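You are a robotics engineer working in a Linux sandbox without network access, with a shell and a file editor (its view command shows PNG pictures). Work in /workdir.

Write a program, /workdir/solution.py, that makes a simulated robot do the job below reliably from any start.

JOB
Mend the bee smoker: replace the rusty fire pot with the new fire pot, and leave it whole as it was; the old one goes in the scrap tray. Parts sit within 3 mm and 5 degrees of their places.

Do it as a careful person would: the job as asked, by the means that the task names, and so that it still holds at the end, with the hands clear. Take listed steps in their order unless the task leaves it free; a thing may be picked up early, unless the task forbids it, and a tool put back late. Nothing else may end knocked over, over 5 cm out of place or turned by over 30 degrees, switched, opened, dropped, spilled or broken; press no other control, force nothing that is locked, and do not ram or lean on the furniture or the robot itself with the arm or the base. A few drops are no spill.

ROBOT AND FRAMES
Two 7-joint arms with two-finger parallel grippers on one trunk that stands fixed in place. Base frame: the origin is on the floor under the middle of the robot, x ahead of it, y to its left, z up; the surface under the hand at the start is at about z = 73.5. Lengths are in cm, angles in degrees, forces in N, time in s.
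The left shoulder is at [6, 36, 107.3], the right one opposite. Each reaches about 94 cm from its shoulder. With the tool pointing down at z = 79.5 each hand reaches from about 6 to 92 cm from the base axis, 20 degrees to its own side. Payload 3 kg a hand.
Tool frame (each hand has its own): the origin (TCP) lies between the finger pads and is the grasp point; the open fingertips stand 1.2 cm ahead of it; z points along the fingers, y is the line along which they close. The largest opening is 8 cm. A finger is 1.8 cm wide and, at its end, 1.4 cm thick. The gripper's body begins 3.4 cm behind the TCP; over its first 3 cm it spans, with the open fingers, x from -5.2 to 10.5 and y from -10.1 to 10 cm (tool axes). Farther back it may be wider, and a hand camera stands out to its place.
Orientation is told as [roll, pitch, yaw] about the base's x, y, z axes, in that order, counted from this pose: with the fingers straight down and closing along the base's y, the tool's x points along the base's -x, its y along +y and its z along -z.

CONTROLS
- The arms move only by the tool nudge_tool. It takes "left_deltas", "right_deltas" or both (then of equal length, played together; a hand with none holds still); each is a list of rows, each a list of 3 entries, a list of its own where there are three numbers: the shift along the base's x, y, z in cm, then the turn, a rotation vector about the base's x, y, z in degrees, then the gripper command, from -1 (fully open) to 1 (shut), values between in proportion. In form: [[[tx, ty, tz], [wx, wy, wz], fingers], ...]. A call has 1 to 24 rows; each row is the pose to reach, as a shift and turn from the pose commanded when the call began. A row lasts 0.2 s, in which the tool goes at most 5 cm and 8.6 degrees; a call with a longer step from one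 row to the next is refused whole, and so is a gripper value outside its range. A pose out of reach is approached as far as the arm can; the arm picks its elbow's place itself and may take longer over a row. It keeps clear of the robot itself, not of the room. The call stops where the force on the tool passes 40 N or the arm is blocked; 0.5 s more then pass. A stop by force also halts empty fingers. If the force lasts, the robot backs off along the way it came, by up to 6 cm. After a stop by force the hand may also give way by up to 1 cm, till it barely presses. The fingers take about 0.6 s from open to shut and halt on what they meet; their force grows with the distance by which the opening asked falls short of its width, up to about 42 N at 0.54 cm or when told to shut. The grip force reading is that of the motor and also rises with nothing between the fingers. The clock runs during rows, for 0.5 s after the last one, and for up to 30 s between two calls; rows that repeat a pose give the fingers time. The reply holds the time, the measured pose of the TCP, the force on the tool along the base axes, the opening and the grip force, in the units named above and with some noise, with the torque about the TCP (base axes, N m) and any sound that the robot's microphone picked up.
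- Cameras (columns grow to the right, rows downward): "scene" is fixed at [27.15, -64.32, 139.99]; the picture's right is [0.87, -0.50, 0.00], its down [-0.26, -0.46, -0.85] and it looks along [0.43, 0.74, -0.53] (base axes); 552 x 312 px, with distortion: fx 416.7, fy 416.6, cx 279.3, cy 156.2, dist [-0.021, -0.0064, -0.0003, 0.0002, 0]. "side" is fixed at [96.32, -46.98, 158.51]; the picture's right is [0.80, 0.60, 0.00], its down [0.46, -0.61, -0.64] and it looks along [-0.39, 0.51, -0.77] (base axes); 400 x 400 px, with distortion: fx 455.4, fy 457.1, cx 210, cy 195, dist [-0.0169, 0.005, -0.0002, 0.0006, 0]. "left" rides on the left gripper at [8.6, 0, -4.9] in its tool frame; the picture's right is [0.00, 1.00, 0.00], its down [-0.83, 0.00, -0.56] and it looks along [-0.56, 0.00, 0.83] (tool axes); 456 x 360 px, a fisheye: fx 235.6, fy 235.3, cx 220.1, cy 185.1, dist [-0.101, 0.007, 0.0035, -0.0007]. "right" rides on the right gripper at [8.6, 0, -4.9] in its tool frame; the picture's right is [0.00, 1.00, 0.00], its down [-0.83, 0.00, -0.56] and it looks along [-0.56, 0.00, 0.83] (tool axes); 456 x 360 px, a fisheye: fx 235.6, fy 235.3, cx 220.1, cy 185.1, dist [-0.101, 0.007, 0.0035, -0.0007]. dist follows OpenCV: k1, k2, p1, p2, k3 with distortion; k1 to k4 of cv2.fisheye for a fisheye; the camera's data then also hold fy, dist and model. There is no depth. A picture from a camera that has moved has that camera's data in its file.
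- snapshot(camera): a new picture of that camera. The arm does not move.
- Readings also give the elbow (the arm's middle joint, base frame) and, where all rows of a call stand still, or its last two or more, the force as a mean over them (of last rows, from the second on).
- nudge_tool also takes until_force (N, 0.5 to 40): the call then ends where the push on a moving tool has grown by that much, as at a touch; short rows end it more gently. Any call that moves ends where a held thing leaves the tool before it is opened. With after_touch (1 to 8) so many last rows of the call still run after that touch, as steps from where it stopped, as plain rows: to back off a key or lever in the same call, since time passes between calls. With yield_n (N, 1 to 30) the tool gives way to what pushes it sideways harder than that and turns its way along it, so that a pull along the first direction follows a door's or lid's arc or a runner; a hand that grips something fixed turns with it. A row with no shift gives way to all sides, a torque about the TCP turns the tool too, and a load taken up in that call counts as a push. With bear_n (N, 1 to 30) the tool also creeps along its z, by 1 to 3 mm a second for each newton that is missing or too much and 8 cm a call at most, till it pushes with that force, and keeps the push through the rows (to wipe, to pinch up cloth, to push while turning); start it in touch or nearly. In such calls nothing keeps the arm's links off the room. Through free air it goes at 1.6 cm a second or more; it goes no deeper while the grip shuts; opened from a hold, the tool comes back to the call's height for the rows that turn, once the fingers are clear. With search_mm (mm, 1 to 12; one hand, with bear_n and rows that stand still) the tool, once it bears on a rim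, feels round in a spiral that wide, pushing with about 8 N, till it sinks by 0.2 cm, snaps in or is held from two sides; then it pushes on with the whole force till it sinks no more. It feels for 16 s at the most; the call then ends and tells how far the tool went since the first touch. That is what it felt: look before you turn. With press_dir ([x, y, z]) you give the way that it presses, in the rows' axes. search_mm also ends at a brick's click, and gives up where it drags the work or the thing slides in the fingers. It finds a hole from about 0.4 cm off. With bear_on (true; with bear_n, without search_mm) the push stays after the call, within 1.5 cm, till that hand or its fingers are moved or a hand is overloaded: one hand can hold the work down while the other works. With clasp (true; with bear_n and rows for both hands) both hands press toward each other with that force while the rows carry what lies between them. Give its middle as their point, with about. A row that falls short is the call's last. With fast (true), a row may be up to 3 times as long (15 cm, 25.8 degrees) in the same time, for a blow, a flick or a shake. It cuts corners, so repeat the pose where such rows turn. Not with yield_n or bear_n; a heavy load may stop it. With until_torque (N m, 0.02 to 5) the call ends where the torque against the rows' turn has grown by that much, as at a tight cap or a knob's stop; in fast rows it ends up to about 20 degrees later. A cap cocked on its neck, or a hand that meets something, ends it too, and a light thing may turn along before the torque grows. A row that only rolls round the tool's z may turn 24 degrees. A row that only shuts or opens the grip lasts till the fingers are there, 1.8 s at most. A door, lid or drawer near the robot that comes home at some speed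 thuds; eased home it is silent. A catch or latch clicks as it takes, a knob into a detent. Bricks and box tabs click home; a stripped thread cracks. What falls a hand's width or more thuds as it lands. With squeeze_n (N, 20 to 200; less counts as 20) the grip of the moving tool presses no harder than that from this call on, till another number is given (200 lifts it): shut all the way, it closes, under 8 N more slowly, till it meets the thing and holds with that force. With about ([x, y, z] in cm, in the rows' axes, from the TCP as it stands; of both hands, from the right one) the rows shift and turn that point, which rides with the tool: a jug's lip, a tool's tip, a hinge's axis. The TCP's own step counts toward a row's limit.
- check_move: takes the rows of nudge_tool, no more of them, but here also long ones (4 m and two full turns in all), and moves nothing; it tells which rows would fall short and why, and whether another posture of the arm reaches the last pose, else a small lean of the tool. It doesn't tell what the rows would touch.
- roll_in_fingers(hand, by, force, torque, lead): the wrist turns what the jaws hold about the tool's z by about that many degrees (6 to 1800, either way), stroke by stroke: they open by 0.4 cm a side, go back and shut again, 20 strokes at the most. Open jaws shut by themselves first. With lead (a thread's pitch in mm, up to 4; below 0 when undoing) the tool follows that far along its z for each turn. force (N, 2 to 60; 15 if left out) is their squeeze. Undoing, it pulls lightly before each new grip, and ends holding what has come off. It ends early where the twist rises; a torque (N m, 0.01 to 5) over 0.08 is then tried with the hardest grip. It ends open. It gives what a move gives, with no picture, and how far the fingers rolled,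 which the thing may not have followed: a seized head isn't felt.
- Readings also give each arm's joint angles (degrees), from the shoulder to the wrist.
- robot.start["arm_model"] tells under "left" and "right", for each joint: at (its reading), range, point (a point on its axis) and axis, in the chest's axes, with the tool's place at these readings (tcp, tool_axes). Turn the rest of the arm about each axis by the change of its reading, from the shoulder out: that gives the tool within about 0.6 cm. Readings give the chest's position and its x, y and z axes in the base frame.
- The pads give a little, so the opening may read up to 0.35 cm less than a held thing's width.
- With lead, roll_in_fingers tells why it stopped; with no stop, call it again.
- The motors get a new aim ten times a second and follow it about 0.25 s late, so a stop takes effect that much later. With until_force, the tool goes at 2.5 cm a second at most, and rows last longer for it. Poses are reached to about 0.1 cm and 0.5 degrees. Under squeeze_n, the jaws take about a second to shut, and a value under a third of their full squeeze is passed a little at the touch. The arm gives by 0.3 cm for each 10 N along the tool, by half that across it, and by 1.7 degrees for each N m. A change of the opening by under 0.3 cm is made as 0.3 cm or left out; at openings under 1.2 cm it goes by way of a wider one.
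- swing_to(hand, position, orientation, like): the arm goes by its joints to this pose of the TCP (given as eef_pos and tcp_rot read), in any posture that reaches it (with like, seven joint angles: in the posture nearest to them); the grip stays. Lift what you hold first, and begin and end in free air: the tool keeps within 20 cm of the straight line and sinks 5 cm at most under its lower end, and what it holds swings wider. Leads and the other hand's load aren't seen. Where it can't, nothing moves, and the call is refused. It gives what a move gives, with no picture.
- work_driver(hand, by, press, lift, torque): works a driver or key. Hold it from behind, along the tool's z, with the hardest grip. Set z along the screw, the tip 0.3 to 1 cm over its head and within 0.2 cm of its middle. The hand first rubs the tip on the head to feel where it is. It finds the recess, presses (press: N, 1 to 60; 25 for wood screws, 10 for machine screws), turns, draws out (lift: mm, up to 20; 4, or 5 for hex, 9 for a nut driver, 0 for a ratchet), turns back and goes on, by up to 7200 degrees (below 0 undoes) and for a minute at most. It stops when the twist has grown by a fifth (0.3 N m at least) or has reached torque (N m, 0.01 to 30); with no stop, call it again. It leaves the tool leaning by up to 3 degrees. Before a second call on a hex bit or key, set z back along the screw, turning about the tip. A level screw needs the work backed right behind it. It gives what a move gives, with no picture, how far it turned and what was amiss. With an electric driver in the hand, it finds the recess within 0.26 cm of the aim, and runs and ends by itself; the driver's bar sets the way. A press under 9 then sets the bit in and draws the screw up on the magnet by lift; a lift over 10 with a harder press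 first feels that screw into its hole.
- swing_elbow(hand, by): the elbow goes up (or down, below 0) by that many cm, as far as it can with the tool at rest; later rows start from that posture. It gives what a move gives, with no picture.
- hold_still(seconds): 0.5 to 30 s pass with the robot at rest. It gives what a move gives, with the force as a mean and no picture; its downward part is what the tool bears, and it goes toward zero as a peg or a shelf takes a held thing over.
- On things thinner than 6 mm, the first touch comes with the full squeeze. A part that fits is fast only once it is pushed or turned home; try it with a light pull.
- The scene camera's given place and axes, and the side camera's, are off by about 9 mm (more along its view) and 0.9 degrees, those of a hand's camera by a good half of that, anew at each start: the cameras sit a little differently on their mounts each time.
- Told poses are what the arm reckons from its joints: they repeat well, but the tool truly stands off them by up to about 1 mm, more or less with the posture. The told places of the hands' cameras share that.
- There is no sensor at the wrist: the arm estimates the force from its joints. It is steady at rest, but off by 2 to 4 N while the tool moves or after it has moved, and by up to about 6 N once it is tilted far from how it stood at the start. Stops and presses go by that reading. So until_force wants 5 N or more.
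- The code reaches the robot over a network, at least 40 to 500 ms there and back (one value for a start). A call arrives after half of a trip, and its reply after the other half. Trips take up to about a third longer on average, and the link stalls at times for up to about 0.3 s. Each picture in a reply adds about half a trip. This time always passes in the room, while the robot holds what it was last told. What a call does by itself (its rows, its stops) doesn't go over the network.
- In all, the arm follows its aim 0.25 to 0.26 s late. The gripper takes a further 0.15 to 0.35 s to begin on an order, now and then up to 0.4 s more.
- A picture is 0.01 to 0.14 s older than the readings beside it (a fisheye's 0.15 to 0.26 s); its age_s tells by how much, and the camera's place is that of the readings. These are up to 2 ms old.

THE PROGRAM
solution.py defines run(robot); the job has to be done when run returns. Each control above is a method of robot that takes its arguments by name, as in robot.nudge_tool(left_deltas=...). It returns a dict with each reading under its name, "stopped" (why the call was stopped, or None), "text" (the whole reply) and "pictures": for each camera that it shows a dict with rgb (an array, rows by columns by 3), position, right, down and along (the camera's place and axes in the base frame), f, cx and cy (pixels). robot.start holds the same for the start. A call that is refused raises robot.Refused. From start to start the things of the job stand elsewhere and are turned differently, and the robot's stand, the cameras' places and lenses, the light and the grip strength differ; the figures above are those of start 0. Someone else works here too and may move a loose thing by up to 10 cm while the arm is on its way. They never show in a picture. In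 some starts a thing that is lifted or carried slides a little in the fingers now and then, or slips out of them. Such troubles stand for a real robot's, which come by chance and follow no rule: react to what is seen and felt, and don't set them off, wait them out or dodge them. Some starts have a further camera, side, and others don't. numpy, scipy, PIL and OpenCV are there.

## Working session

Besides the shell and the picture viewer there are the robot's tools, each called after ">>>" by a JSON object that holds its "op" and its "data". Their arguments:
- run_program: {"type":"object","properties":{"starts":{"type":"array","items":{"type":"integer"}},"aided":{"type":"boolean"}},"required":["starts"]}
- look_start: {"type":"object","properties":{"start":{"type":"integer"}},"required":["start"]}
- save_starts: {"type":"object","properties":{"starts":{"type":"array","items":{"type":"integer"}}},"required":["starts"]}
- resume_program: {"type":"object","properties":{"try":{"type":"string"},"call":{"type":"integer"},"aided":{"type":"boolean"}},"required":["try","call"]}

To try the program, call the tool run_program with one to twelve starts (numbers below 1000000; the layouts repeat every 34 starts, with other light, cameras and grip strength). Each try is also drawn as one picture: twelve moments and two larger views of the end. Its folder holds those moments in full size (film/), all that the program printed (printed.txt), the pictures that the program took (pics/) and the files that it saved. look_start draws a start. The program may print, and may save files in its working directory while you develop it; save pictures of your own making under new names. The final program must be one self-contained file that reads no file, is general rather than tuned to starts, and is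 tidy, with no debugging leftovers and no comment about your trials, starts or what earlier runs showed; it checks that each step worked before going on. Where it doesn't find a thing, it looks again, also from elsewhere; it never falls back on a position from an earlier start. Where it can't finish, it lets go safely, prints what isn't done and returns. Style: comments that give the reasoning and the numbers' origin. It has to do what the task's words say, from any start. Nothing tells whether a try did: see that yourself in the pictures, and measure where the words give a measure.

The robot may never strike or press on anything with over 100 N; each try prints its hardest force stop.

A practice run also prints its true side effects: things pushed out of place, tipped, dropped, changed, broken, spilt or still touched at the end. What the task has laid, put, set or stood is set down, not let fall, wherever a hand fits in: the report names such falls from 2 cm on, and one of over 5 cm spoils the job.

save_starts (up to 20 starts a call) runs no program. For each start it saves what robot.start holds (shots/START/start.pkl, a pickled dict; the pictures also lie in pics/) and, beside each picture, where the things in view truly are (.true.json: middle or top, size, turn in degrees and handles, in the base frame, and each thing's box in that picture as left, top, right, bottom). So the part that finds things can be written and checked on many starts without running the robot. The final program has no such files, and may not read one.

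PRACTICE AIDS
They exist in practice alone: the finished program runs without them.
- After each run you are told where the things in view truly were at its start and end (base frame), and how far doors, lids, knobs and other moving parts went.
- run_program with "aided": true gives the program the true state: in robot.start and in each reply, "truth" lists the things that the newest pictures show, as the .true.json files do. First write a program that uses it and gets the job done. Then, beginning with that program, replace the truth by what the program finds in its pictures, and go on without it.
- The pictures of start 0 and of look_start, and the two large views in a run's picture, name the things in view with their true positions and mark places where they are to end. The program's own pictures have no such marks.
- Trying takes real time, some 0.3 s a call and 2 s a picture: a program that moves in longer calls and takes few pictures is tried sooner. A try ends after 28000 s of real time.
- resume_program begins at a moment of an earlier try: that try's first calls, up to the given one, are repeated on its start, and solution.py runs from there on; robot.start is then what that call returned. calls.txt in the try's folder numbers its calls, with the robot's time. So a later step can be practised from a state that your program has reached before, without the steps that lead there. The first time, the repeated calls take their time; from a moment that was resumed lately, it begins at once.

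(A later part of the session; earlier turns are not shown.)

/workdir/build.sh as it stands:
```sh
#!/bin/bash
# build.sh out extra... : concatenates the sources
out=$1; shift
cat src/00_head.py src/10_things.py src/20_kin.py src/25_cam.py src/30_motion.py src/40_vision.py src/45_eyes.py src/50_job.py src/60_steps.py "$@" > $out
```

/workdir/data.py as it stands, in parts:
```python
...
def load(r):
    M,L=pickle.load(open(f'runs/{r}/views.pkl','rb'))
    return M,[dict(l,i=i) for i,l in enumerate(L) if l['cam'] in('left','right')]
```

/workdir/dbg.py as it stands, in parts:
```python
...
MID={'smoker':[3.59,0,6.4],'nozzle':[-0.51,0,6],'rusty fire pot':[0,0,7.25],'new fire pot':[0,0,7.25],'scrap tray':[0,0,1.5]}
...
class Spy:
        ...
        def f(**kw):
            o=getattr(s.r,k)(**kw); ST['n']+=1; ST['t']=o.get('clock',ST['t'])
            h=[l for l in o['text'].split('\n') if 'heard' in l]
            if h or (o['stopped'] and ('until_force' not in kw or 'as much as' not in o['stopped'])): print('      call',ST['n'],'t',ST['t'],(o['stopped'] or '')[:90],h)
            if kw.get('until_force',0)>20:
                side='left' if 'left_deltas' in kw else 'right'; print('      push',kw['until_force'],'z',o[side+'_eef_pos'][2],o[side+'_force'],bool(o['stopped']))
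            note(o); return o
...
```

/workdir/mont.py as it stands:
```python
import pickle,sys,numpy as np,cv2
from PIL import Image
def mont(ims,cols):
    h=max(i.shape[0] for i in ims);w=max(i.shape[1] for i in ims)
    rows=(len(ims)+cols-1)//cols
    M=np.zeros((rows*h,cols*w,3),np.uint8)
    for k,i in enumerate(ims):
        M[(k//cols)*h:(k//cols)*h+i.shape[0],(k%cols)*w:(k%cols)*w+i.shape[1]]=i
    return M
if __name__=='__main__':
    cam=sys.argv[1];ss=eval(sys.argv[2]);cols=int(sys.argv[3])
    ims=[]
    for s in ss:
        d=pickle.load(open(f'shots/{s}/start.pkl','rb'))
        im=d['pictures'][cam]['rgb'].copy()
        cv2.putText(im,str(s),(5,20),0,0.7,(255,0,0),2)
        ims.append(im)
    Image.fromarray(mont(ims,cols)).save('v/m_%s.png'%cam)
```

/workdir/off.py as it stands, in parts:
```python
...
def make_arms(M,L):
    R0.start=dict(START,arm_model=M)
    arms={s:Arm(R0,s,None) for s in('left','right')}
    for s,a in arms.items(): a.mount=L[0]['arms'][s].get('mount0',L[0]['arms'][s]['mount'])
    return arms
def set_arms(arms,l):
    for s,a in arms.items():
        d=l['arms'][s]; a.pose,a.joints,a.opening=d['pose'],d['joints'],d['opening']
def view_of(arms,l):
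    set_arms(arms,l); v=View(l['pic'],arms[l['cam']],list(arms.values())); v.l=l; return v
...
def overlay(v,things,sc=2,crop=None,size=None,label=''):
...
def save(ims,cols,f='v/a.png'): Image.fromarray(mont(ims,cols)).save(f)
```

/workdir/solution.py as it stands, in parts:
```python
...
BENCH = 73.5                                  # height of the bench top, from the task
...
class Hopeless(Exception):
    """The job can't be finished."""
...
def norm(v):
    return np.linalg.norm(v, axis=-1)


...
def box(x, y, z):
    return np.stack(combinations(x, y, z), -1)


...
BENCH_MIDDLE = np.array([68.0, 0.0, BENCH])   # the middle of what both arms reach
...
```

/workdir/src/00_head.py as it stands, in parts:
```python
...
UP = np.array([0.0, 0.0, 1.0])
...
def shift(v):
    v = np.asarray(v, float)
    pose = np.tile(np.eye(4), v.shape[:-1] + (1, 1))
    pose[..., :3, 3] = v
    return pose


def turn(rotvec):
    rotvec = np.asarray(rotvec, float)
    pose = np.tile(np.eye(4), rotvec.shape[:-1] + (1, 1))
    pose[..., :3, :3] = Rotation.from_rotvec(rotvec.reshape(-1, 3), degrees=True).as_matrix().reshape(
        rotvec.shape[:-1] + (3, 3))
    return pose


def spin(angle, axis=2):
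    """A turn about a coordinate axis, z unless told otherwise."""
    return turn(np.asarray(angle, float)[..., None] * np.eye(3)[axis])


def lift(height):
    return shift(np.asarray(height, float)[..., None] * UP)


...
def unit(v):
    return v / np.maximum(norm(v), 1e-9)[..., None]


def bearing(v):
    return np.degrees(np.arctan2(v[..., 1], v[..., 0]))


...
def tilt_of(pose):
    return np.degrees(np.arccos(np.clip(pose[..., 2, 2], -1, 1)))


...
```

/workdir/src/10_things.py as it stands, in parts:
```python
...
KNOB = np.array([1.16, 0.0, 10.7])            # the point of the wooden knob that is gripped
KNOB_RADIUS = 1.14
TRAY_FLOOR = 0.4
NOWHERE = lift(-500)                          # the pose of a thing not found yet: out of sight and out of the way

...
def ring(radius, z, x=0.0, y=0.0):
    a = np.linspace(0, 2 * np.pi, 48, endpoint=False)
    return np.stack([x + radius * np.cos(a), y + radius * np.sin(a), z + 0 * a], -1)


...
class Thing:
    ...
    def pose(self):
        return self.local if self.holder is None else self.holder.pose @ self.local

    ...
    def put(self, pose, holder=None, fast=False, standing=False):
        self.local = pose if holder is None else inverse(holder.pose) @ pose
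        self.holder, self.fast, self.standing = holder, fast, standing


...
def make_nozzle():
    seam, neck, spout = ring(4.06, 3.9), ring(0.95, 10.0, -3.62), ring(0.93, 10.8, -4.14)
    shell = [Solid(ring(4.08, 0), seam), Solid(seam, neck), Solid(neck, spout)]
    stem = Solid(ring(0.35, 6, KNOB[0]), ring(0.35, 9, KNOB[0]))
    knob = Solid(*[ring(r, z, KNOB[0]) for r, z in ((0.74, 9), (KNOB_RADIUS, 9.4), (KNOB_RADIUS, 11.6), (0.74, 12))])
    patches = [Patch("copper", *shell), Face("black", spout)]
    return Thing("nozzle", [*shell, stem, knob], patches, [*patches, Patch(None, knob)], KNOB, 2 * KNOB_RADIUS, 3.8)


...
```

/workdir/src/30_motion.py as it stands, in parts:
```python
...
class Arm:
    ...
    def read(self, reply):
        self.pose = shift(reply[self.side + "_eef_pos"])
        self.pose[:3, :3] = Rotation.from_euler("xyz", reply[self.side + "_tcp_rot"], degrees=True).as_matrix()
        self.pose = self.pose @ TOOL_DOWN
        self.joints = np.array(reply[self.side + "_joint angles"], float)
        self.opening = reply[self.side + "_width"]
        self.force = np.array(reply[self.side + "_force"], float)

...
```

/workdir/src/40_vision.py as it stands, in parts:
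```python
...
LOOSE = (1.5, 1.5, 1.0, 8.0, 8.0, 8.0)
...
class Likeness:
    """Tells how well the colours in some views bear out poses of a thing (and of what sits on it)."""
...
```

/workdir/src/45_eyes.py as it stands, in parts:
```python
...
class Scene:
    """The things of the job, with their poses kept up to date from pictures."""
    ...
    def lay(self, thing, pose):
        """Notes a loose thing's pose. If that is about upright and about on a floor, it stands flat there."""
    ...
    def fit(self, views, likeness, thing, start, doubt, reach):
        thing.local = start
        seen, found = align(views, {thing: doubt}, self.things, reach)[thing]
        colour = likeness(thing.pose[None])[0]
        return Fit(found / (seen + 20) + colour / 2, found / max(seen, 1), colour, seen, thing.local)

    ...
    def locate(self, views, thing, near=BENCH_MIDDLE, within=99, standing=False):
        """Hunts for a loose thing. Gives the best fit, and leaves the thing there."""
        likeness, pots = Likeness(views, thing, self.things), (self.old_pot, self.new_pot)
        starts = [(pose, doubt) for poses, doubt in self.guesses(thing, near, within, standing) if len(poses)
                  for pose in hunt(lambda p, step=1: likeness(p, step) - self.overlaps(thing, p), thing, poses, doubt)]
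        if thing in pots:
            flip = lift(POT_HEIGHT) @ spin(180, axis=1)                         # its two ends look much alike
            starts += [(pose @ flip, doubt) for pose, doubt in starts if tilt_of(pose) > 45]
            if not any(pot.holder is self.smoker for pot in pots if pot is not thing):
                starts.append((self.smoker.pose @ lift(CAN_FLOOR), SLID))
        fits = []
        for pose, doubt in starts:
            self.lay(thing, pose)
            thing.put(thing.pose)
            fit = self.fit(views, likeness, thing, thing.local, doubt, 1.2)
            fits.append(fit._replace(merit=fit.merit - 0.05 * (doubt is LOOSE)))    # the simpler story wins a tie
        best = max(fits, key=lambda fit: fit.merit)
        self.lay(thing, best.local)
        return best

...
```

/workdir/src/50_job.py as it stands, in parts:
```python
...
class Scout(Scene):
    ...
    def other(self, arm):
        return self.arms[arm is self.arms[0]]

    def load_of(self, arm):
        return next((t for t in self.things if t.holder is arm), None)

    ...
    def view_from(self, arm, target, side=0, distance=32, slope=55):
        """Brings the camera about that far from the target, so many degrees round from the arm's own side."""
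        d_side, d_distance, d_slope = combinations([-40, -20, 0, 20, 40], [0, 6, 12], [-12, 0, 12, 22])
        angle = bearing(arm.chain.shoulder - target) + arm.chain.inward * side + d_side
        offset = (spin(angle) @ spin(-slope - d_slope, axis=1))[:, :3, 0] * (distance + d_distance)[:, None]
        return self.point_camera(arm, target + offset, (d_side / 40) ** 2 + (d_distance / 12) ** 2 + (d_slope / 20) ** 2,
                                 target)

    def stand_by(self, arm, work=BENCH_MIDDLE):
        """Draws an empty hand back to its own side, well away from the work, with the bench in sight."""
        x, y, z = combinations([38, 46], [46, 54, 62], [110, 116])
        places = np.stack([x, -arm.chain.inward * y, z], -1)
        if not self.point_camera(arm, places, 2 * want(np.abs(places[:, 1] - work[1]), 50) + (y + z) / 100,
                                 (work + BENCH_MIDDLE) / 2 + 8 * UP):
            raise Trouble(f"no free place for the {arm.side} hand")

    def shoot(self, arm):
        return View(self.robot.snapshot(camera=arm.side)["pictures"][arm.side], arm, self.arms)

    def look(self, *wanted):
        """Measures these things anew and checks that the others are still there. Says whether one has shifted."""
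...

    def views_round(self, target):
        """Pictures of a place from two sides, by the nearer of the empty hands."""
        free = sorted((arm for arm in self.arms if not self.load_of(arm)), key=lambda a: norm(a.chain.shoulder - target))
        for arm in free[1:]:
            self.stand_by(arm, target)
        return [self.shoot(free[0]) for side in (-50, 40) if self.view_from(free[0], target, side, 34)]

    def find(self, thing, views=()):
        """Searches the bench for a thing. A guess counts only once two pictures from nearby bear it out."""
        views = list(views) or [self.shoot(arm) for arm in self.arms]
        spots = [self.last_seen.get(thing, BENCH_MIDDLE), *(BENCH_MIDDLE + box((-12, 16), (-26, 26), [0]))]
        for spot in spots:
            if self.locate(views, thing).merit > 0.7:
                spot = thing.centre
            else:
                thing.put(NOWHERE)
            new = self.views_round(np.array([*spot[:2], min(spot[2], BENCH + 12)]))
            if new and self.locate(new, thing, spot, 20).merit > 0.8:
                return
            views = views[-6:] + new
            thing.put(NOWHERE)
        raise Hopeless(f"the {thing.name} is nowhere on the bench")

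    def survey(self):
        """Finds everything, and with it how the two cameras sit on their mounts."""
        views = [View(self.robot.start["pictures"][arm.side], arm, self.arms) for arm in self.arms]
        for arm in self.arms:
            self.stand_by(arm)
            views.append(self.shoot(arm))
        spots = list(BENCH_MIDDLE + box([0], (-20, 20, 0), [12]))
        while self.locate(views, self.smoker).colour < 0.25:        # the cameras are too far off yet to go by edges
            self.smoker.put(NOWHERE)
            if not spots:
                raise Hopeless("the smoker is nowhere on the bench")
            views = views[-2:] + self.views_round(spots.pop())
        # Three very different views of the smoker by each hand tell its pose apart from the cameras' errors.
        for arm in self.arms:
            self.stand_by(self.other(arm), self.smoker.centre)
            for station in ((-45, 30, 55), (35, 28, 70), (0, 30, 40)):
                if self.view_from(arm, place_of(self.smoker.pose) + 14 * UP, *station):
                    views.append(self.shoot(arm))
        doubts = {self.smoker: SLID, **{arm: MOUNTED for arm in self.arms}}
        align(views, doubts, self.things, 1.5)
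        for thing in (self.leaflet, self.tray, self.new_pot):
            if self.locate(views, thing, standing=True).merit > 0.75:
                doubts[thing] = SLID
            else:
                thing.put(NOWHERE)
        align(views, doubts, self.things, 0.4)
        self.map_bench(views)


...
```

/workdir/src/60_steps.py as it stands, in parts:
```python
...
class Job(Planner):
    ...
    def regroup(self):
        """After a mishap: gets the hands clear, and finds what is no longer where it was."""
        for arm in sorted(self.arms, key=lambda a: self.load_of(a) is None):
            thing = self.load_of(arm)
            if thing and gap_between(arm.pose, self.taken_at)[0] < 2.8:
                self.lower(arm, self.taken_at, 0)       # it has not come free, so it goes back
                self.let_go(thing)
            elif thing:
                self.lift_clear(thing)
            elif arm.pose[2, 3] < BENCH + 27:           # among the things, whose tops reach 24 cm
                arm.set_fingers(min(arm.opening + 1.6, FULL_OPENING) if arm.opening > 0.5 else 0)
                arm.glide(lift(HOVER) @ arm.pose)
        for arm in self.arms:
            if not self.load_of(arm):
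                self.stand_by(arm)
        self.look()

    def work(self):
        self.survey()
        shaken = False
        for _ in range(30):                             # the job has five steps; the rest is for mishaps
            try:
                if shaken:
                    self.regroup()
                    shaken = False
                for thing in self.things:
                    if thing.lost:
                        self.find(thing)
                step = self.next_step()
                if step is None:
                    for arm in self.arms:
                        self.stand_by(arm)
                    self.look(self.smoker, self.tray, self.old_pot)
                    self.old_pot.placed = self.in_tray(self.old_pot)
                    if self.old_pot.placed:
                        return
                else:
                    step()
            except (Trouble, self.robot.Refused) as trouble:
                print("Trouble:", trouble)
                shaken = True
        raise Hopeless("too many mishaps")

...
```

>>> {"op": "run_program", "data": {"starts": [2,10,12,8], "aided": true}}

```text
start 2: the program ran to its end; ended at 260 s after 120 calls; force stops 0; side effects: none; picture: runs/020_start2/film.png
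truly, at the start (base frame, cm): bee smoker middle [74.3, -12.8, 79.9], turned -70.0 degrees; new fire pot middle [58.8, -28.9, 80.7], turned 64.0 degrees; smoker nozzle middle [72.9, -9.0, 91.0], turned -70.0 degrees; porch scrap top [55.2, -2.2, 73.9], turned -77.0 degrees
truly, at the end (base frame, cm): bee smoker middle [74.1, -12.5, 79.9], turned -71.0 degrees; new fire pot middle [73.0, -9.3, 81.2], turned 86.0 degrees; smoker nozzle middle [72.8, -8.7, 91.0], turned -71.0 degrees; rusty fire pot middle [55.3, -2.3, 81.2], turned -63.0 degrees; porch scrap top [55.2, -2.2, 73.9], turned -77.0 degrees
survey  [call 0 t 0 view 2]
take_nozzle_off  [call 18 t 40 view 10]
      call 33 t 81.7  ['heard: pop']
park nozzle [call 38 t 92 view 16]
scrap_old_pot  [call 50 t 116 view 20]
   pick rusty fire pot right 0
fit_new_pot  [call 70 t 155 view 26]
   pick new fire pot right 0
   pot off [0.09 0.07] True
put_nozzle_on  [call 92 t 198 view 32]
   pick nozzle right 0
      call 112 t 246.1 stopped in row 20 (right hand): the force on the tool changed by as much as was asked; the ['heard: snap']
      push 22 z 95.63 [0.2, 0.7, -0.9] True
   nozzle off [ 0.02 -0.02  0.  ] [-0.15 -0.03 -0.23] True
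      locate scrap tray 0.71 share 0.66 col 0.36 n 83 [55.1 -2.3 75. ] 0
Done: the rusty fire pot is in the scrap tray, the new one is in the can, and the nozzle is back on.
END call 120 t 259.7 cpu 42

start 10: the program ran to its end; ended at 242 s after 119 calls; force stops 0; side effects: none; picture: runs/020_start10/film.png
truly, at the start (base frame, cm): bee smoker middle [72.8, -2.5, 79.9], turned -68.0 degrees; new fire pot middle [77.3, -23.3, 80.7], turned -106.0 degrees; smoker nozzle middle [71.3, 1.3, 91.0], turned -68.0 degrees; porch scrap top [65.0, 18.6, 73.9], turned -101.0 degrees; scrap tray middle [65.0, 18.6, 75.0], turned -101.0 degrees
truly, at the end (base frame, cm): bee smoker middle [72.5, -1.3, 79.9], turned -67.0 degrees; new fire pot middle [71.1, 2.1, 81.2], turned -86.0 degrees; smoker nozzle middle [71.0, 2.3, 91.1], turned -66.0 degrees; rusty fire pot middle [65.0, 18.7, 81.2], turned -56.0 degrees; porch scrap top [65.0, 18.6, 73.9], turned -101.0 degrees; scrap tray middle [65.0, 18.6, 75.0], turned -101.0 degrees
survey  [call 0 t 0 view 2]
take_nozzle_off  [call 17 t 35 view 10]
      call 31 t 74.6  ['heard: pop']
park nozzle [call 35 t 79 view 16]
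scrap_old_pot  [call 47 t 102 view 20]
   pick rusty fire pot left 0
fit_new_pot  [call 65 t 134 view 26]
   pick new fire pot right 0
   pot off [-0.01  0.05] True
put_nozzle_on  [call 87 t 177 view 32]
   pick nozzle left 0
      push 22 z 96.02 [-1.0, 0.7, 0.6] True
      call 111 t 228.9 stopped in row 18 (left hand): the force on the tool changed by as much as was asked; the  ['heard: snap']
      push 36 z 95.74 [-0.3, 2.2, 2.7] True
   nozzle off [0.04 0.06 0.13] [ 0.81  0.61 -0.13] True
Done: the rusty fire pot is in the scrap tray, the new one is in the can, and the nozzle is back on.
END call 119 t 241.5 cpu 41

start 12: the program ran to its end; ended at 210 s after 69 calls; force stops 0; side effects: none; picture: runs/020_start12/film.png
truly, at the start (base frame, cm): bee smoker middle [66.5, -12.5, 79.9], turned -97.0 degrees; new fire pot middle [44.9, 5.3, 80.7], turned -113.0 degrees; smoker nozzle middle [66.9, -8.5, 91.0], turned -97.0 degrees; porch scrap top [63.7, 12.5, 73.9], turned 156.0 degrees; scrap tray middle [63.7, 12.5, 75.0], turned 156.0 degrees
truly, at the end (base frame, cm): bee smoker middle [66.5, -12.1, 79.9], turned -97.0 degrees; new fire pot middle [44.9, 5.3, 80.7], turned -113.0 degrees; smoker nozzle middle [65.8, -9.9, 91.3], turned -94.0 degrees; porch scrap top [63.7, 12.5, 73.9], turned 156.0 degrees; scrap tray middle [63.7, 12.5, 75.0], turned 156.0 degrees
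survey  [call 0 t 0 view 2]
take_nozzle_off  [call 18 t 42 view 10]
      call 30 t 78.8  ['heard: pop']
      call 34 t 88.0 stopped in row 5 (left hand): the held thing left the tool; the commanded pose is now the  []
Trouble: the nozzle slipped out of the fingers
regroup  [call 34 t 88 view 16]
Trouble: the rusty fire pot is not where it was
regroup  [call 42 t 103 view 18]
find nozzle [call 44 t 103 view 20]
      locate nozzle 0.93 share 0.73 col 0.68 n 128 [67.1 -8.8 91.3] 20
      locate nozzle 0.73 share 0.52 col 0.60 n 258 [67.1 -9.  91.5] 20
      locate nozzle 0.82 share 0.61 col 0.57 n 381 [67.1 -8.5 91.3] 25
      locate nozzle 0.76 share 0.53 col 0.64 n 237 [66.9 -7.7 91. ] 31
      locate nozzle 0.80 share 0.59 col 0.55 n 581 [66.8 -7.7 90.8] 32
      locate nozzle 0.77 share 0.56 col 0.59 n 254 [67.2 -8.3 91.1] 27
      locate nozzle 0.81 share 0.59 col 0.56 n 812 [66.8 -7.7 90.9] 32
      locate nozzle 0.78 share 0.57 col 0.61 n 239 [67.1 -8.  91. ] 28
      locate nozzle 0.78 share 0.54 col 0.61 n 966 [67.1 -8.  91. ] 29
      locate nozzle 0.77 share 0.55 col 0.63 n 268 [66.6 -9.7 91.4] 14
regroup  [call 66 t 203 view 32]
Stopped: the nozzle is nowhere on the bench. Not done: rusty fire pot into the scrap tray, new fire pot into the can, nozzle back on.
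END call 69 t 208.5 cpu 78

start 8: the program ran to its end; ended at 362 s after 169 calls; force stops 0; side effects: none; picture: runs/020_start8/film.png
truly, at the start (base frame, cm): bee smoker middle [79.6, -4.7, 79.9], turned -72.0 degrees; new fire pot middle [63.5, -22.9, 80.7], turned -141.0 degrees; smoker nozzle middle [78.4, -0.9, 91.0], turned -72.0 degrees; porch scrap top [71.3, 20.8, 73.9], turned -106.0 degrees; scrap tray middle [71.3, 20.8, 75.0], turned -106.0 degrees
truly, at the end (base frame, cm): bee smoker middle [79.4, -3.8, 79.9], turned -72.0 degrees; new fire pot middle [78.2, -0.2, 81.2], turned -125.0 degrees; smoker nozzle middle [78.2, 0.1, 91.0], turned -72.0 degrees; rusty fire pot middle [71.1, 20.8, 81.2], turned -64.0 degrees; porch scrap top [71.3, 20.8, 73.9], turned -106.0 degrees; scrap tray middle [71.3, 20.8, 75.0], turned -106.0 degrees
survey  [call 0 t 0 view 2]
      locate leaflet 0.78 share 0.57 col 0.43 n 2013 [102.9  -1.2  86.8] 0
take_nozzle_off  [call 17 t 36 view 10]
      call 30 t 72.3  ['heard: pop']
park nozzle [call 35 t 82 view 16]
      call 37 t 91.2 stopped in row 19 (left hand): the held thing left the tool; the commanded pose is now the ['heard: thud']
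Trouble: the nozzle slipped out of the fingers
regroup  [call 37 t 91 view 16]
Trouble: the new fire pot is not where it was
regroup  [call 42 t 98 view 18]
find nozzle [call 44 t 98 view 20]
      locate nozzle 0.96 share 0.75 col 0.64 n 115 [ 63.2 -19.1  76.5] 112
      locate nozzle 1.15 share 0.84 col 0.78 n 206 [ 60.9 -18.1  76.5] 111
   found nozzle [ 60.88 -18.08  76.46] tilt 111
find new fire pot [call 50 t 113 view 24]
      locate new fire pot 0.89 share 0.83 col 0.29 n 174 [ 65.4 -25.3  80.8] 0
      locate new fire pot 1.06 share 0.71 col 0.80 n 230 [ 65.3 -25.3  80.8] 0
   found new fire pot [ 65.29 -25.3   80.75] tilt 0
park nozzle [call 56 t 126 view 28]
   pick nozzle right 90
   lower 0.28
      OFF look view 33 nozzle held [ 0.02 -0.25 -0.09] yaw 0.2 tilt 4 believed 1.4
   lower 0.3
scrap_old_pot  [call 78 t 168 view 36]
   pick rusty fire pot left 12
      call 88 t 190.4 stopped in row 7 (left hand): the held thing left the tool; the commanded pose is now the  []
Trouble: the rusty fire pot slipped out of the fingers
regroup  [call 88 t 190 view 38]
find rusty fire pot [call 93 t 198 view 40]
      locate rusty fire pot 0.82 share 0.72 col 0.57 n 58 [78.3 -0.7 81.2] 0
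      locate rusty fire pot 1.16 share 0.85 col 0.83 n 135 [78.4 -0.4 81.2] 0
   found rusty fire pot [78.39 -0.42 81.15] tilt 0
scrap_old_pot  [call 99 t 210 view 44]
   pick rusty fire pot left 12
fit_new_pot  [call 116 t 246 view 50]
   pick new fire pot right 12
   lower 0.28
   pot off [-0.08 -0.03] True
put_nozzle_on  [call 136 t 287 view 56]
   pick nozzle left 12
      push 22 z 95.99 [0.3, 0.3, 2.6] True
      call 161 t 346.3  ['heard: snap']
      push 36 z 95.56 [-2.8, 1.3, 35.7] False
   nozzle off [ 0.09 -0.03  0.05] [-0.23  0.38 -0.14] True
Done: the rusty fire pot is in the scrap tray, the new one is in the can, and the nozzle is back on.
END call 169 t 361.7 cpu 67
```

View /workdir/runs/020_start12/film.png

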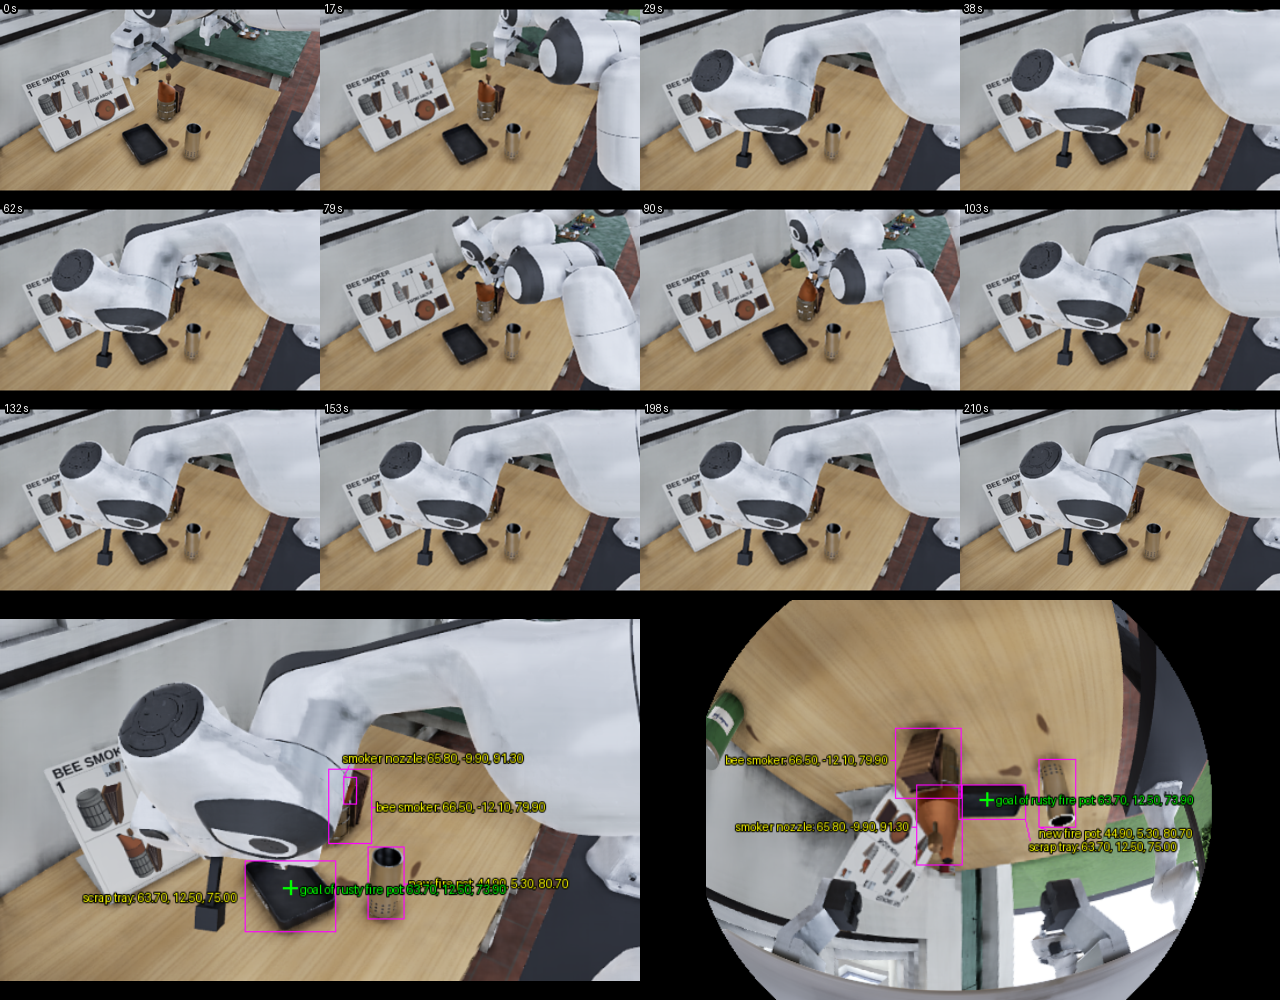

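```bash
cd /workdir && cat m2.py off.py data.py; ls runs/020_start12; cat runs/020_start12/calls.txt | sed -n 26,46p | cut -c1-250
```

```text
exec(open('off.py').read())
# montage of views: m2.py "run:idx,idx run:idx" scale cols
ims=[]
for a in sys.argv[1].split():
    r,ii=a.split(':'); M,L=load(r)
    sel=[l for l in L if l['tag'] in ii.split(',')] if ii[0].isalpha() else [l for l in L if l['i'] in eval('['+ii+']')]
    for l in sel:
        sc=float(sys.argv[2]); im=cv2.resize(l['pic']['rgb'],None,fx=sc,fy=sc,interpolation=cv2.INTER_CUBIC)[::-1,::-1].copy()
        cv2.putText(im,f"{r} {l['i']} {l['tag']} {l['cam']}",(5,15),0,0.5,(255,0,0),1); ims.append(im)
save(ims,int(sys.argv[3]))
# offline harness
import subprocess,time,sys
subprocess.run(['./build.sh','/tmp/base.py']); exec(compile(open('/tmp/base.py').read(),'/tmp/base.py','exec'))
from data import *
from PIL import Image
from mont import mont
np.set_printoptions(suppress=True,linewidth=200,precision=2)
START=pickle.load(open('shots/0/start.pkl','rb'))
class R0: start=START
def make_things():
    return {t.name:t for t in [make_smoker(),make_nozzle(),make_pot('rusty fire pot',True),make_pot('new fire pot',False),make_tray(),make_leaflet()]}
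def make_arms(M,L):
    R0.start=dict(START,arm_model=M)
    arms={s:Arm(R0,s,None) for s in('left','right')}
    for s,a in arms.items(): a.mount=L[0]['arms'][s].get('mount0',L[0]['arms'][s]['mount'])
    return arms
def set_arms(arms,l):
    for s,a in arms.items():
        d=l['arms'][s]; a.pose,a.joints,a.opening=d['pose'],d['joints'],d['opening']
def view_of(arms,l):
    set_arms(arms,l); v=View(l['pic'],arms[l['cam']],list(arms.values())); v.l=l; return v
def true_pose(name,d):
    if name=='leaflet': return shift(d['centre'])@spin(d['yaw']+90)@shift([-9.65,0,-13.3])
    P=shift(d['centre'])@spin(d['yaw'])@shift(-np.array(MID[name]))
    return P
def first_truth(L,tags=('start','standby','calib')):
    tr={}
    for l in L:
        if l['tag'] in tags:
            for k,v in l['truth'].items(): tr.setdefault(k,v)
    return tr
def overlay(v,things,sc=2,crop=None,size=None,label=''):
    im=cv2.resize(v.l['pic']['rgb'],None,fx=sc,fy=sc,interpolation=cv2.INTER_CUBIC)
    for t in things:
        f=v.edges(t,things,0.2)
        if f is None: continue
        p,n,s,pl,st=f; tot=(st*np.exp(-.5*(pl/np.hypot(.06,1.2/s)[:,None])**2)).sum(-1)
        for (u,w),g in zip((v.pixels(p)+.5)*sc-.5,tot):
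            cv2.circle(im,(int(u*8),int(w*8)),8,(0,255,0) if g>0.2 else (0,80,255),-1,cv2.LINE_AA,3)
    if crop is not None:
        c,half=crop; u,w=(v.pixels(np.array([c]))[0]*sc).astype(int); h=int(half*235*sc/norm(c-place_of(v.pose)))
        im=cv2.warpAffine(im,np.array([[size/2/h,0,size/2-u*size/2/h],[0,size/2/h,size/2-w*size/2/h]]),(size,size),flags=cv2.INTER_CUBIC)
    im=im[::-1,::-1].copy()
    cv2.putText(im,f"{label} {v.l['i']} {v.l['tag']} {v.l['cam']}",(5,15),0,0.5,(255,0,0),1)
    return im
def save(ims,cols,f='v/a.png'): Image.fromarray(mont(ims,cols)).save(f)
import pickle,glob,os,numpy as np
NAMES={'smoker':'bee smoker','nozzle':'smoker nozzle','rusty fire pot':'rusty fire pot','new fire pot':'new fire pot','scrap tray':'scrap tray','leaflet':'smoker leaflet'}
MID={'smoker':[3.59,0,6.4],'nozzle':[-0.51,0,6],'rusty fire pot':[0,0,7.25],'new fire pot':[0,0,7.25],'scrap tray':[0,0,1.5]}
def runs(pat='01[3678]'):
    return sorted(os.path.dirname(f)[5:] for f in glob.glob(f'runs/{pat}_*/views.pkl'))
def load(r):
    M,L=pickle.load(open(f'runs/{r}/views.pkl','rb'))
    return M,[dict(l,i=i) for i,l in enumerate(L) if l['cam'] in('left','right')]
calls.txt
film
film.png
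pics
printed.txt
solution.py
state_18.pkl
state_34.pkl
state_42.pkl
state_44.pkl
state_66.pkl
views.pkl
26 67.2 s snapshot
27 70.0 s nudge_tool
28 72.6 s nudge_tool
29 74.8 s nudge_tool
30 78.8 s nudge_tool
31 83.2 s nudge_tool
32 83.5 s snapshot
33 83.9 s snapshot
34 88.0 s nudge_tool
35 89.8 s nudge_tool
36 91.8 s nudge_tool
37 93.6 s nudge_tool
38 95.6 s nudge_tool
39 100.1 s nudge_tool
40 103.4 s nudge_tool
41 103.7 s snapshot
42 104.2 s snapshot
43 105.3 s snapshot
44 105.7 s snapshot
45 106.5 s snapshot
46 106.9 s snapshot
```

```bash
cd /workdir && export OMP_NUM_THREADS=1 OPENBLAS_NUM_THREADS=1 && python m2.py "020_start12:18,19,20,21,22,23,24,25" 0.9 4 && python -c "
from data import *
M,L=load('020_start12')
for l in L[14:]:
    print(l['i'],l['n'],l['cam'],l['tag'],{k:(v['centre'],v.get('yaw'),v.get('tilt')) for k,v in l['truth'].items() if 'nozzle' in k or 'rusty' in k})
print(L[22]['truth'])
"
```

```text
14 32 left take_nozzle_off {'smoker nozzle': ([66.9, -8.4, 93.3], -97.0, 0)}
15 33 right take_nozzle_off {'smoker nozzle': ([66.9, -8.4, 93.3], -97.0, 0), 'rusty fire pot': ([67.0, -8.6, 81.1], -97.0, 0)}
16 41 left regroup {'smoker nozzle': ([65.8, -9.9, 91.3], -94.0, 16), 'rusty fire pot': ([66.9, -8.7, 81.3], -96.0, 3)}
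17 42 right regroup {'smoker nozzle': ([65.8, -9.9, 91.3], -94.0, 16)}
18 43 left regroup {'smoker nozzle': ([65.8, -9.9, 91.3], -94.0, 16)}
19 44 right regroup {'smoker nozzle': ([65.8, -9.9, 91.3], -94.0, 16)}
20 45 left find {'smoker nozzle': ([65.8, -9.9, 91.3], -94.0, 16)}
21 46 right find {'smoker nozzle': ([65.8, -9.9, 91.3], -94.0, 16)}
22 48 right find {'smoker nozzle': ([65.8, -9.9, 91.3], -94.0, 16)}
23 50 right find {'smoker nozzle': ([65.8, -9.9, 91.3], -94.0, 16)}
24 52 right find {'smoker nozzle': ([65.8, -9.9, 91.3], -94.0, 16)}
25 54 right find {'smoker nozzle': ([65.8, -9.9, 91.3], -94.0, 16)}
26 56 right find {'smoker nozzle': ([65.8, -9.9, 91.3], -94.0, 16)}
27 58 right find {'smoker nozzle': ([65.8, -9.9, 91.3], -94.0, 16)}
28 60 right find {'smoker nozzle': ([65.8, -9.9, 91.3], -94.0, 16)}
29 62 right find {'smoker nozzle': ([65.8, -9.9, 91.3], -94.0, 16)}
30 64 right find {'smoker nozzle': ([65.8, -9.9, 91.3], -94.0, 16)}
31 66 right find {'smoker nozzle': ([65.8, -9.9, 91.3], -94.0, 16)}
32 68 left regroup {'smoker nozzle': ([65.8, -9.9, 91.3], -94.0, 16)}
33 69 right regroup {'smoker nozzle': ([65.8, -9.9, 91.3], -94.0, 16)}
{'bee smoker': {'name': 'bee smoker', 'centre': [66.5, -12.1, 79.9], 'size': [15.3, 7.8, 12.8], 'yaw': -97.0, 'tilt': 0, 'foot_top_z': [73.5, 86.3]}, 'new fire pot': {'name': 'new fire pot', 'centre': [44.9, 5.3, 80.7], 'size': [5.9, 5.9, 14.5], 'yaw': -113.0, 'tilt': 0, 'foot_top_z': [73.5, 88.0]}, 'smoker nozzle': {'name': 'smoker nozzle', 'centre': [65.8, -9.9, 91.3], 'size': [9.2, 8.0, 12.0], 'yaw': -94.0, 'tilt': 16, 'foot_top_z': [83.9, 98.7]}, 'porch scrap': {'name': 'porch scrap', 'top': [63.7, 12.5, 73.9], 'size': [18.2, 12.2], 'yaw': 156.0}, 'scrap tray': {'name': 'scrap tray', 'centre': [63.7, 12.5, 75.0], 'size':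 [19.0, 13.0, 3.0], 'yaw': 156.0, 'tilt': 0, 'foot_top_z': [73.5, 76.5]}}
```

View /workdir/v/a.png

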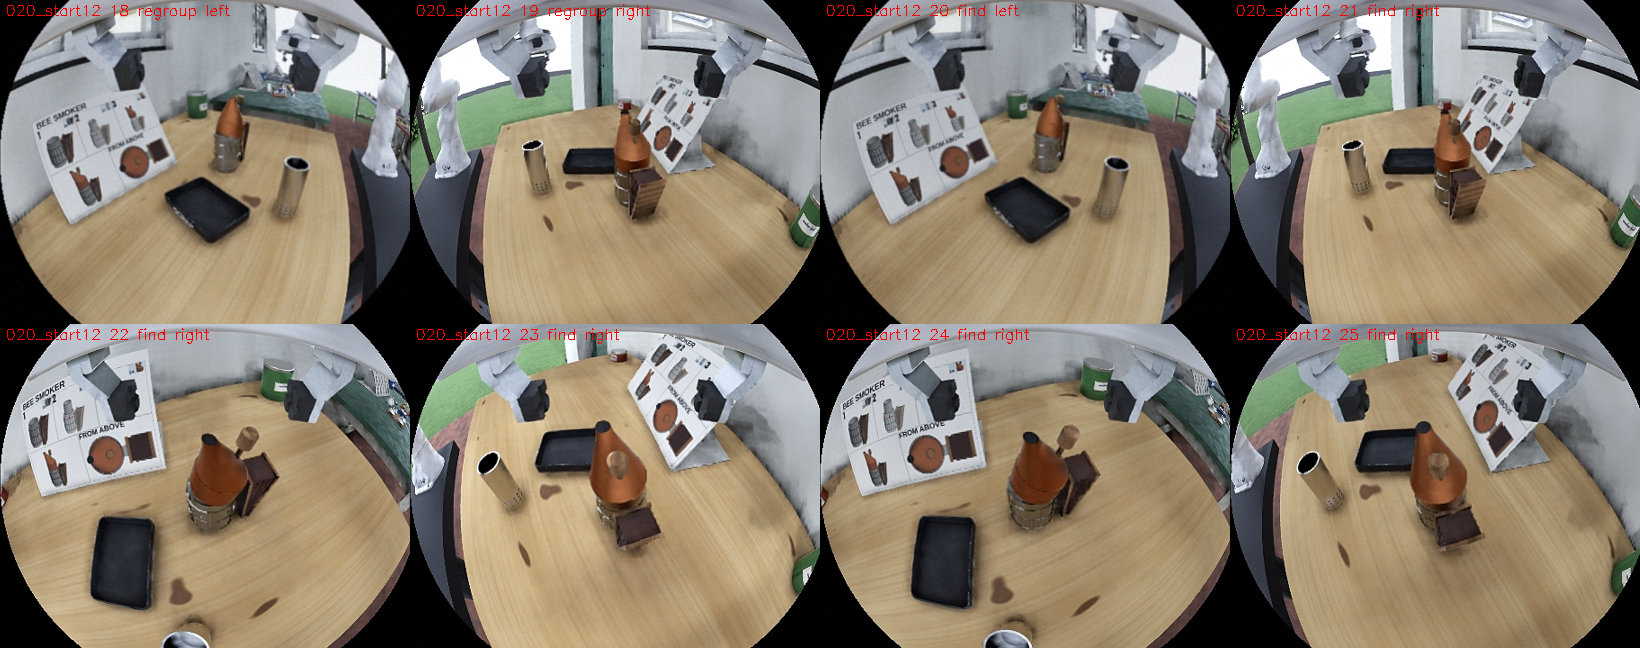

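```bash
cd /workdir && export OMP_NUM_THREADS=1 OPENBLAS_NUM_THREADS=1 && cat >> off.py <<'EOF'
def scene_at(M,L,i):
    """Scene with the believed state at view i"""
    S=Scene(); arms=make_arms(M,L); l=L[i]
    for s,a in arms.items(): a.mount=l['arms'][s]['mount']
    set_arms(arms,l)
    by={t.name:t for t in S.things}
    for t in S.things:
        loc,h,t.fast,t.standing,t.placed=l['state'][t.name]
        t.local=loc; t.holder=None if not h else arms[h] if h in arms else by[h]
    return S,arms
EOF
cat > k1.py <<'EOF'
exec(open('off.py').read())
M,L=load('020_start12')
S,arms=scene_at(M,L,22)
V=[view_of(arms,L[i]) for i in (22,23)]
nz=S.nozzle; nz.put(NOWHERE)
print('smoker',S.smoker.centre,'old',S.old_pot.centre)
lk=Likeness(V,nz,S.things)
d=L[22]['truth']['smoker nozzle']
res=[]
for a in range(0,360,30):
    P=shift(d['centre'])@turn(16*np.array([np.cos(np.radians(a)),np.sin(np.radians(a)),0]))@spin(d['yaw'])@shift(-np.array(MID['nozzle']))
    nz.put(P); f=S.fit(V,lk,nz,P,LOOSE,1.2); res.append(f); print(a,round(lk(P[None])[0],2),np.round(f[:4],2),nz.centre,tilt_of(nz.pose).round(1),bearing(nz.pose[:3,0]).round(1))
best=max(res,key=lambda f:f.merit); nz.put(best.local)
ims=[overlay(v,S.things,2,(nz.centre,12),500) for v in V]
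t=time.time(); f=S.locate(V,nz,nz.centre,20); print(f[:4],nz.centre,tilt_of(nz.pose),bearing(nz.pose[:3,0]),time.time()-t)
ims+=[overlay(v,S.things,2,(nz.centre,12),500) for v in V]
save(ims,4)
EOF
python k1.py
```

```text
smoker [ 66.47 -12.15  79.88] old [   0.      0.   -492.75]
0 0.22 [  0.99   0.82   0.44 289.  ] [ 65.65 -10.07  91.33] 16.4 -94.4
30 -0.07 [  0.99   0.83   0.44 289.  ] [ 65.66 -10.07  91.33] 16.3 -94.4
60 -0.12 [  0.99   0.83   0.44 289.  ] [ 65.66 -10.08  91.33] 16.3 -94.4
90 -0.14 [  0.89   0.71   0.45 286.  ] [ 65.78 -10.06  91.37] 15.2 -88.5
120 -0.17 [  0.63   0.54   0.26 278.  ] [65.94 -9.52 91.03] 8.0 -91.3
150 -0.03 [  0.55   0.53   0.12 275.  ] [65.93 -9.33 91.17] 6.6 -92.5
180 0.16 [  0.49   0.51   0.03 277.  ] [65.93 -9.23 91.22] 6.4 -93.7
210 0.14 [  0.53   0.51   0.1  275.  ] [65.9  -9.34 91.21] 7.1 -93.6
240 0.07 [  0.98   0.81   0.44 289.  ] [ 65.66 -10.07  91.34] 16.4 -94.6
270 0.09 [  0.99   0.82   0.44 287.  ] [ 65.65 -10.07  91.33] 16.4 -94.5
300 0.24 [  0.99   0.82   0.44 289.  ] [ 65.65 -10.07  91.33] 16.4 -94.5
330 0.48 [  0.99   0.82   0.44 289.  ] [ 65.65 -10.07  91.33] 16.4 -94.4
(np.float64(0.729816771706835), np.float64(0.5155038759689923), np.float64(0.6027990110395693), np.float64(258.0)) [67.06 -8.96 91.45] 20.03022642575776 -15.168682763104629 1.8433561325073242
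```

View /workdir/v/a.png

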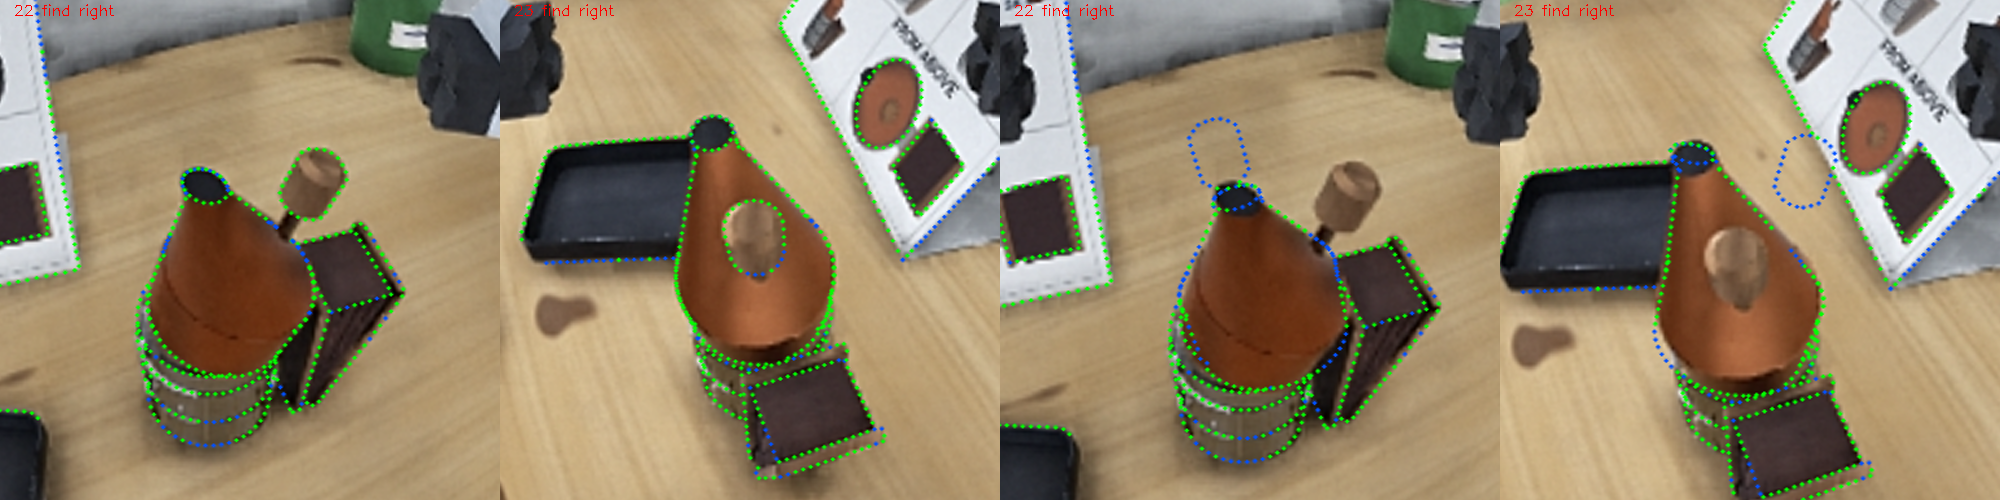

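```bash
cd /workdir && export OMP_NUM_THREADS=1 OPENBLAS_NUM_THREADS=1 && python - <<'EOF'
import re
def sub(f,a,b):
    s=open(f).read(); assert s.count(a)==1,(f,a,s.count(a)); open(f,'w').write(s.replace(a,b))
sub('src/45_eyes.py','''        fits = []
        for pose, doubt in starts:
            self.lay(thing, pose)
            thing.put(thing.pose)
            fit = self.fit(views, likeness, thing, thing.local, doubt, 1.2)
            fits.append(fit._replace(merit=fit.merit - 0.05 * (doubt is LOOSE)))    # the simpler story wins a tie
        best = max(fits, key=lambda fit: fit.merit)
        self.lay(thing, best.local)
''','''
        def attempt(pose, doubt):
            self.lay(thing, pose)
            thing.put(thing.pose)
            fit = self.fit(views, likeness, thing, thing.local, doubt, 1.2)
            return fit._replace(merit=fit.merit - 0.05 * (doubt is LOOSE))      # the simpler story wins a tie
        best = max((attempt(*start) for start in starts), key=lambda fit: fit.merit)
        if thing is self.nozzle and best.colour > 0.2 and best.share < 0.8:
            # Turned about the line to its spout, the cone has much the same colours; only edges tell the knob.
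            twins = lift(2) @ turn(np.arange(20, 360, 40)[:, None] * unit(SPOUT - 2 * UP)) @ lift(-2)
            best = max([best] + [attempt(pose, LOOSE) for pose in best.local @ twins], key=lambda fit: fit.merit)
        self.lay(thing, best.local)
''')
sub('src/10_things.py','''KNOB_RADIUS = 1.14
''','''KNOB_RADIUS = 1.14
SPOUT = np.array([-4.14, 0.0, 10.8])          # the middle of the nozzle's mouth
''')
sub('src/10_things.py','ring(0.93, 10.8, -4.14)','SPOUT + ring(0.93, 0)')
EOF
cat > k1.py <<'EOF'
exec(open('off.py').read())
M,L=load('020_start12')
S,arms=scene_at(M,L,22)
nz=S.nozzle
for ii in ((18,19),(22,23),(22,),(23,),(18,19,22,23)):
    V=[view_of(arms,L[i]) for i in ii]; nz.put(NOWHERE)
    t=time.time(); f=S.locate(V,nz); print(ii,np.round(f[:4],2),nz.centre,tilt_of(nz.pose).round(1),bearing(nz.pose[:3,0]).round(1),round(time.time()-t,1))
EOF
python k1.py
```

```text
(18, 19) [  0.95   0.76   0.7  119.  ] [66.8  -9.35 91.51] 11.2 -47.6 4.3
(22, 23) [  0.93   0.82   0.44 288.  ] [ 65.65 -10.07  91.33] 16.4 -94.6 4.6
(22,) [  0.9    0.78   0.54 136.  ] [ 65.64 -10.06  91.37] 16.2 -93.4 2.7
(23,) [ 0.79  0.57  0.75 53.  ] [67.36 -2.28 79.5 ] 0.0 -18.4 2.6
(18, 19, 22, 23) [  0.95   0.82   0.43 419.  ] [ 65.67 -10.08  91.3 ] 16.4 -94.6 7.8
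```

```bash
cd /workdir && export OMP_NUM_THREADS=1 OPENBLAS_NUM_THREADS=1 && cat > sub.py <<'EOF'
def sub(f,a,b):
    s=open(f).read(); assert s.count(a)==1,(f,a,s.count(a)); open(f,'w').write(s.replace(a,b))
EOF
python - <<'EOF'
from sub import sub
sub('src/50_job.py','''    def views_round(self, target):
        """Pictures of a place from two sides, by the nearer of the empty hands."""
        free = sorted((arm for arm in self.arms if not self.load_of(arm)), key=lambda a: norm(a.chain.shoulder - target))
        for arm in free[1:]:
            self.stand_by(arm, target)
        return [self.shoot(free[0]) for side in (-50, 40) if self.view_from(free[0], target, side, 34)]

    def find(self, thing, views=()):
        """Searches the bench for a thing. A guess counts only once two pictures from nearby bear it out."""
        views = list(views) or [self.shoot(arm) for arm in self.arms]
        spots = [self.last_seen.get(thing, BENCH_MIDDLE), *(BENCH_MIDDLE + box((-12, 16), (-26, 26), [0]))]
        for spot in spots:
            if self.locate(views, thing).merit > 0.7:
                spot = thing.centre
            else:
                thing.put(NOWHERE)
            new = self.views_round(np.array([*spot[:2], min(spot[2], BENCH + 12)]))
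            if new and self.locate(new, thing, spot, 20).merit > 0.8:
                return
            views = views[-6:] + new
            thing.put(NOWHERE)
        raise Hopeless(f"the {thing.name} is nowhere on the bench")
''','''    def views_round(self, target, attempt=0):
        """Pictures of a place from two sides: by the nearer empty hand first, and otherwise at each further attempt."""
        free = [arm for arm in self.arms if not self.load_of(arm)]
        arm = sorted(free, key=lambda a: norm(a.chain.shoulder - target))[attempt % len(free)]
        if self.other(arm) in free:
            self.stand_by(self.other(arm), target)
        return [self.shoot(arm) for side in (-50, 40) if self.view_from(arm, target, side, 34, 55 - 8 * (attempt // 2))]

    def find(self, thing):
        """Searches the bench for a thing. A guess counts only once two pictures from nearby bear it out."""
        views, tried = [self.shoot(arm) for arm in self.arms], []
        spots = [self.last_seen.get(thing, BENCH_MIDDLE), *(BENCH_MIDDLE + box((-12, 16), (-26, 26), [0]))]
        while spots:
            likely = self.locate(views, thing).merit > 0.7 and sum(norm(thing.centre - s) < 8 for s in tried) < 3
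            if not likely:
                thing.put(NOWHERE)
            spot = thing.centre if likely else spots.pop(0)
            new = self.views_round(np.array([*spot[:2], min(spot[2], BENCH + 12)]),
                                   sum(norm(spot - s) < 8 for s in tried))
            if new and self.locate(new, thing, spot, 20).merit > 0.8:
                return
            views, tried = views[-4:] + new, tried + [spot]
            thing.put(NOWHERE)
        if thing is not self.leaflet:                   # that is only in the way, and the job can do without it
            raise Hopeless(f"the {thing.name} is nowhere on the bench")
        self.things.remove(thing)
''')
sub('src/60_steps.py','''        """After a mishap: gets the hands clear, and finds what is no longer where it was."""''','''        """After a mishap: gets the hands clear."""''')
sub('src/60_steps.py','''                self.stand_by(arm)
        self.look()

''','''                self.stand_by(arm)

''')
sub('src/60_steps.py','''                if shaken:
                    self.regroup()
                    shaken = False
                for thing in self.things:
                    if thing.lost:
                        self.find(thing)
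                step''','''                if shaken:
                    self.regroup()
                for thing in list(self.things):
                    if thing.lost:
                        self.find(thing)
                if shaken:                              # only now, since a thing not yet found may hide others
                    self.look()
                    shaken = False
                step''')
EOF
./build.sh solution.py dbg.py
```

```text
(no output)
```

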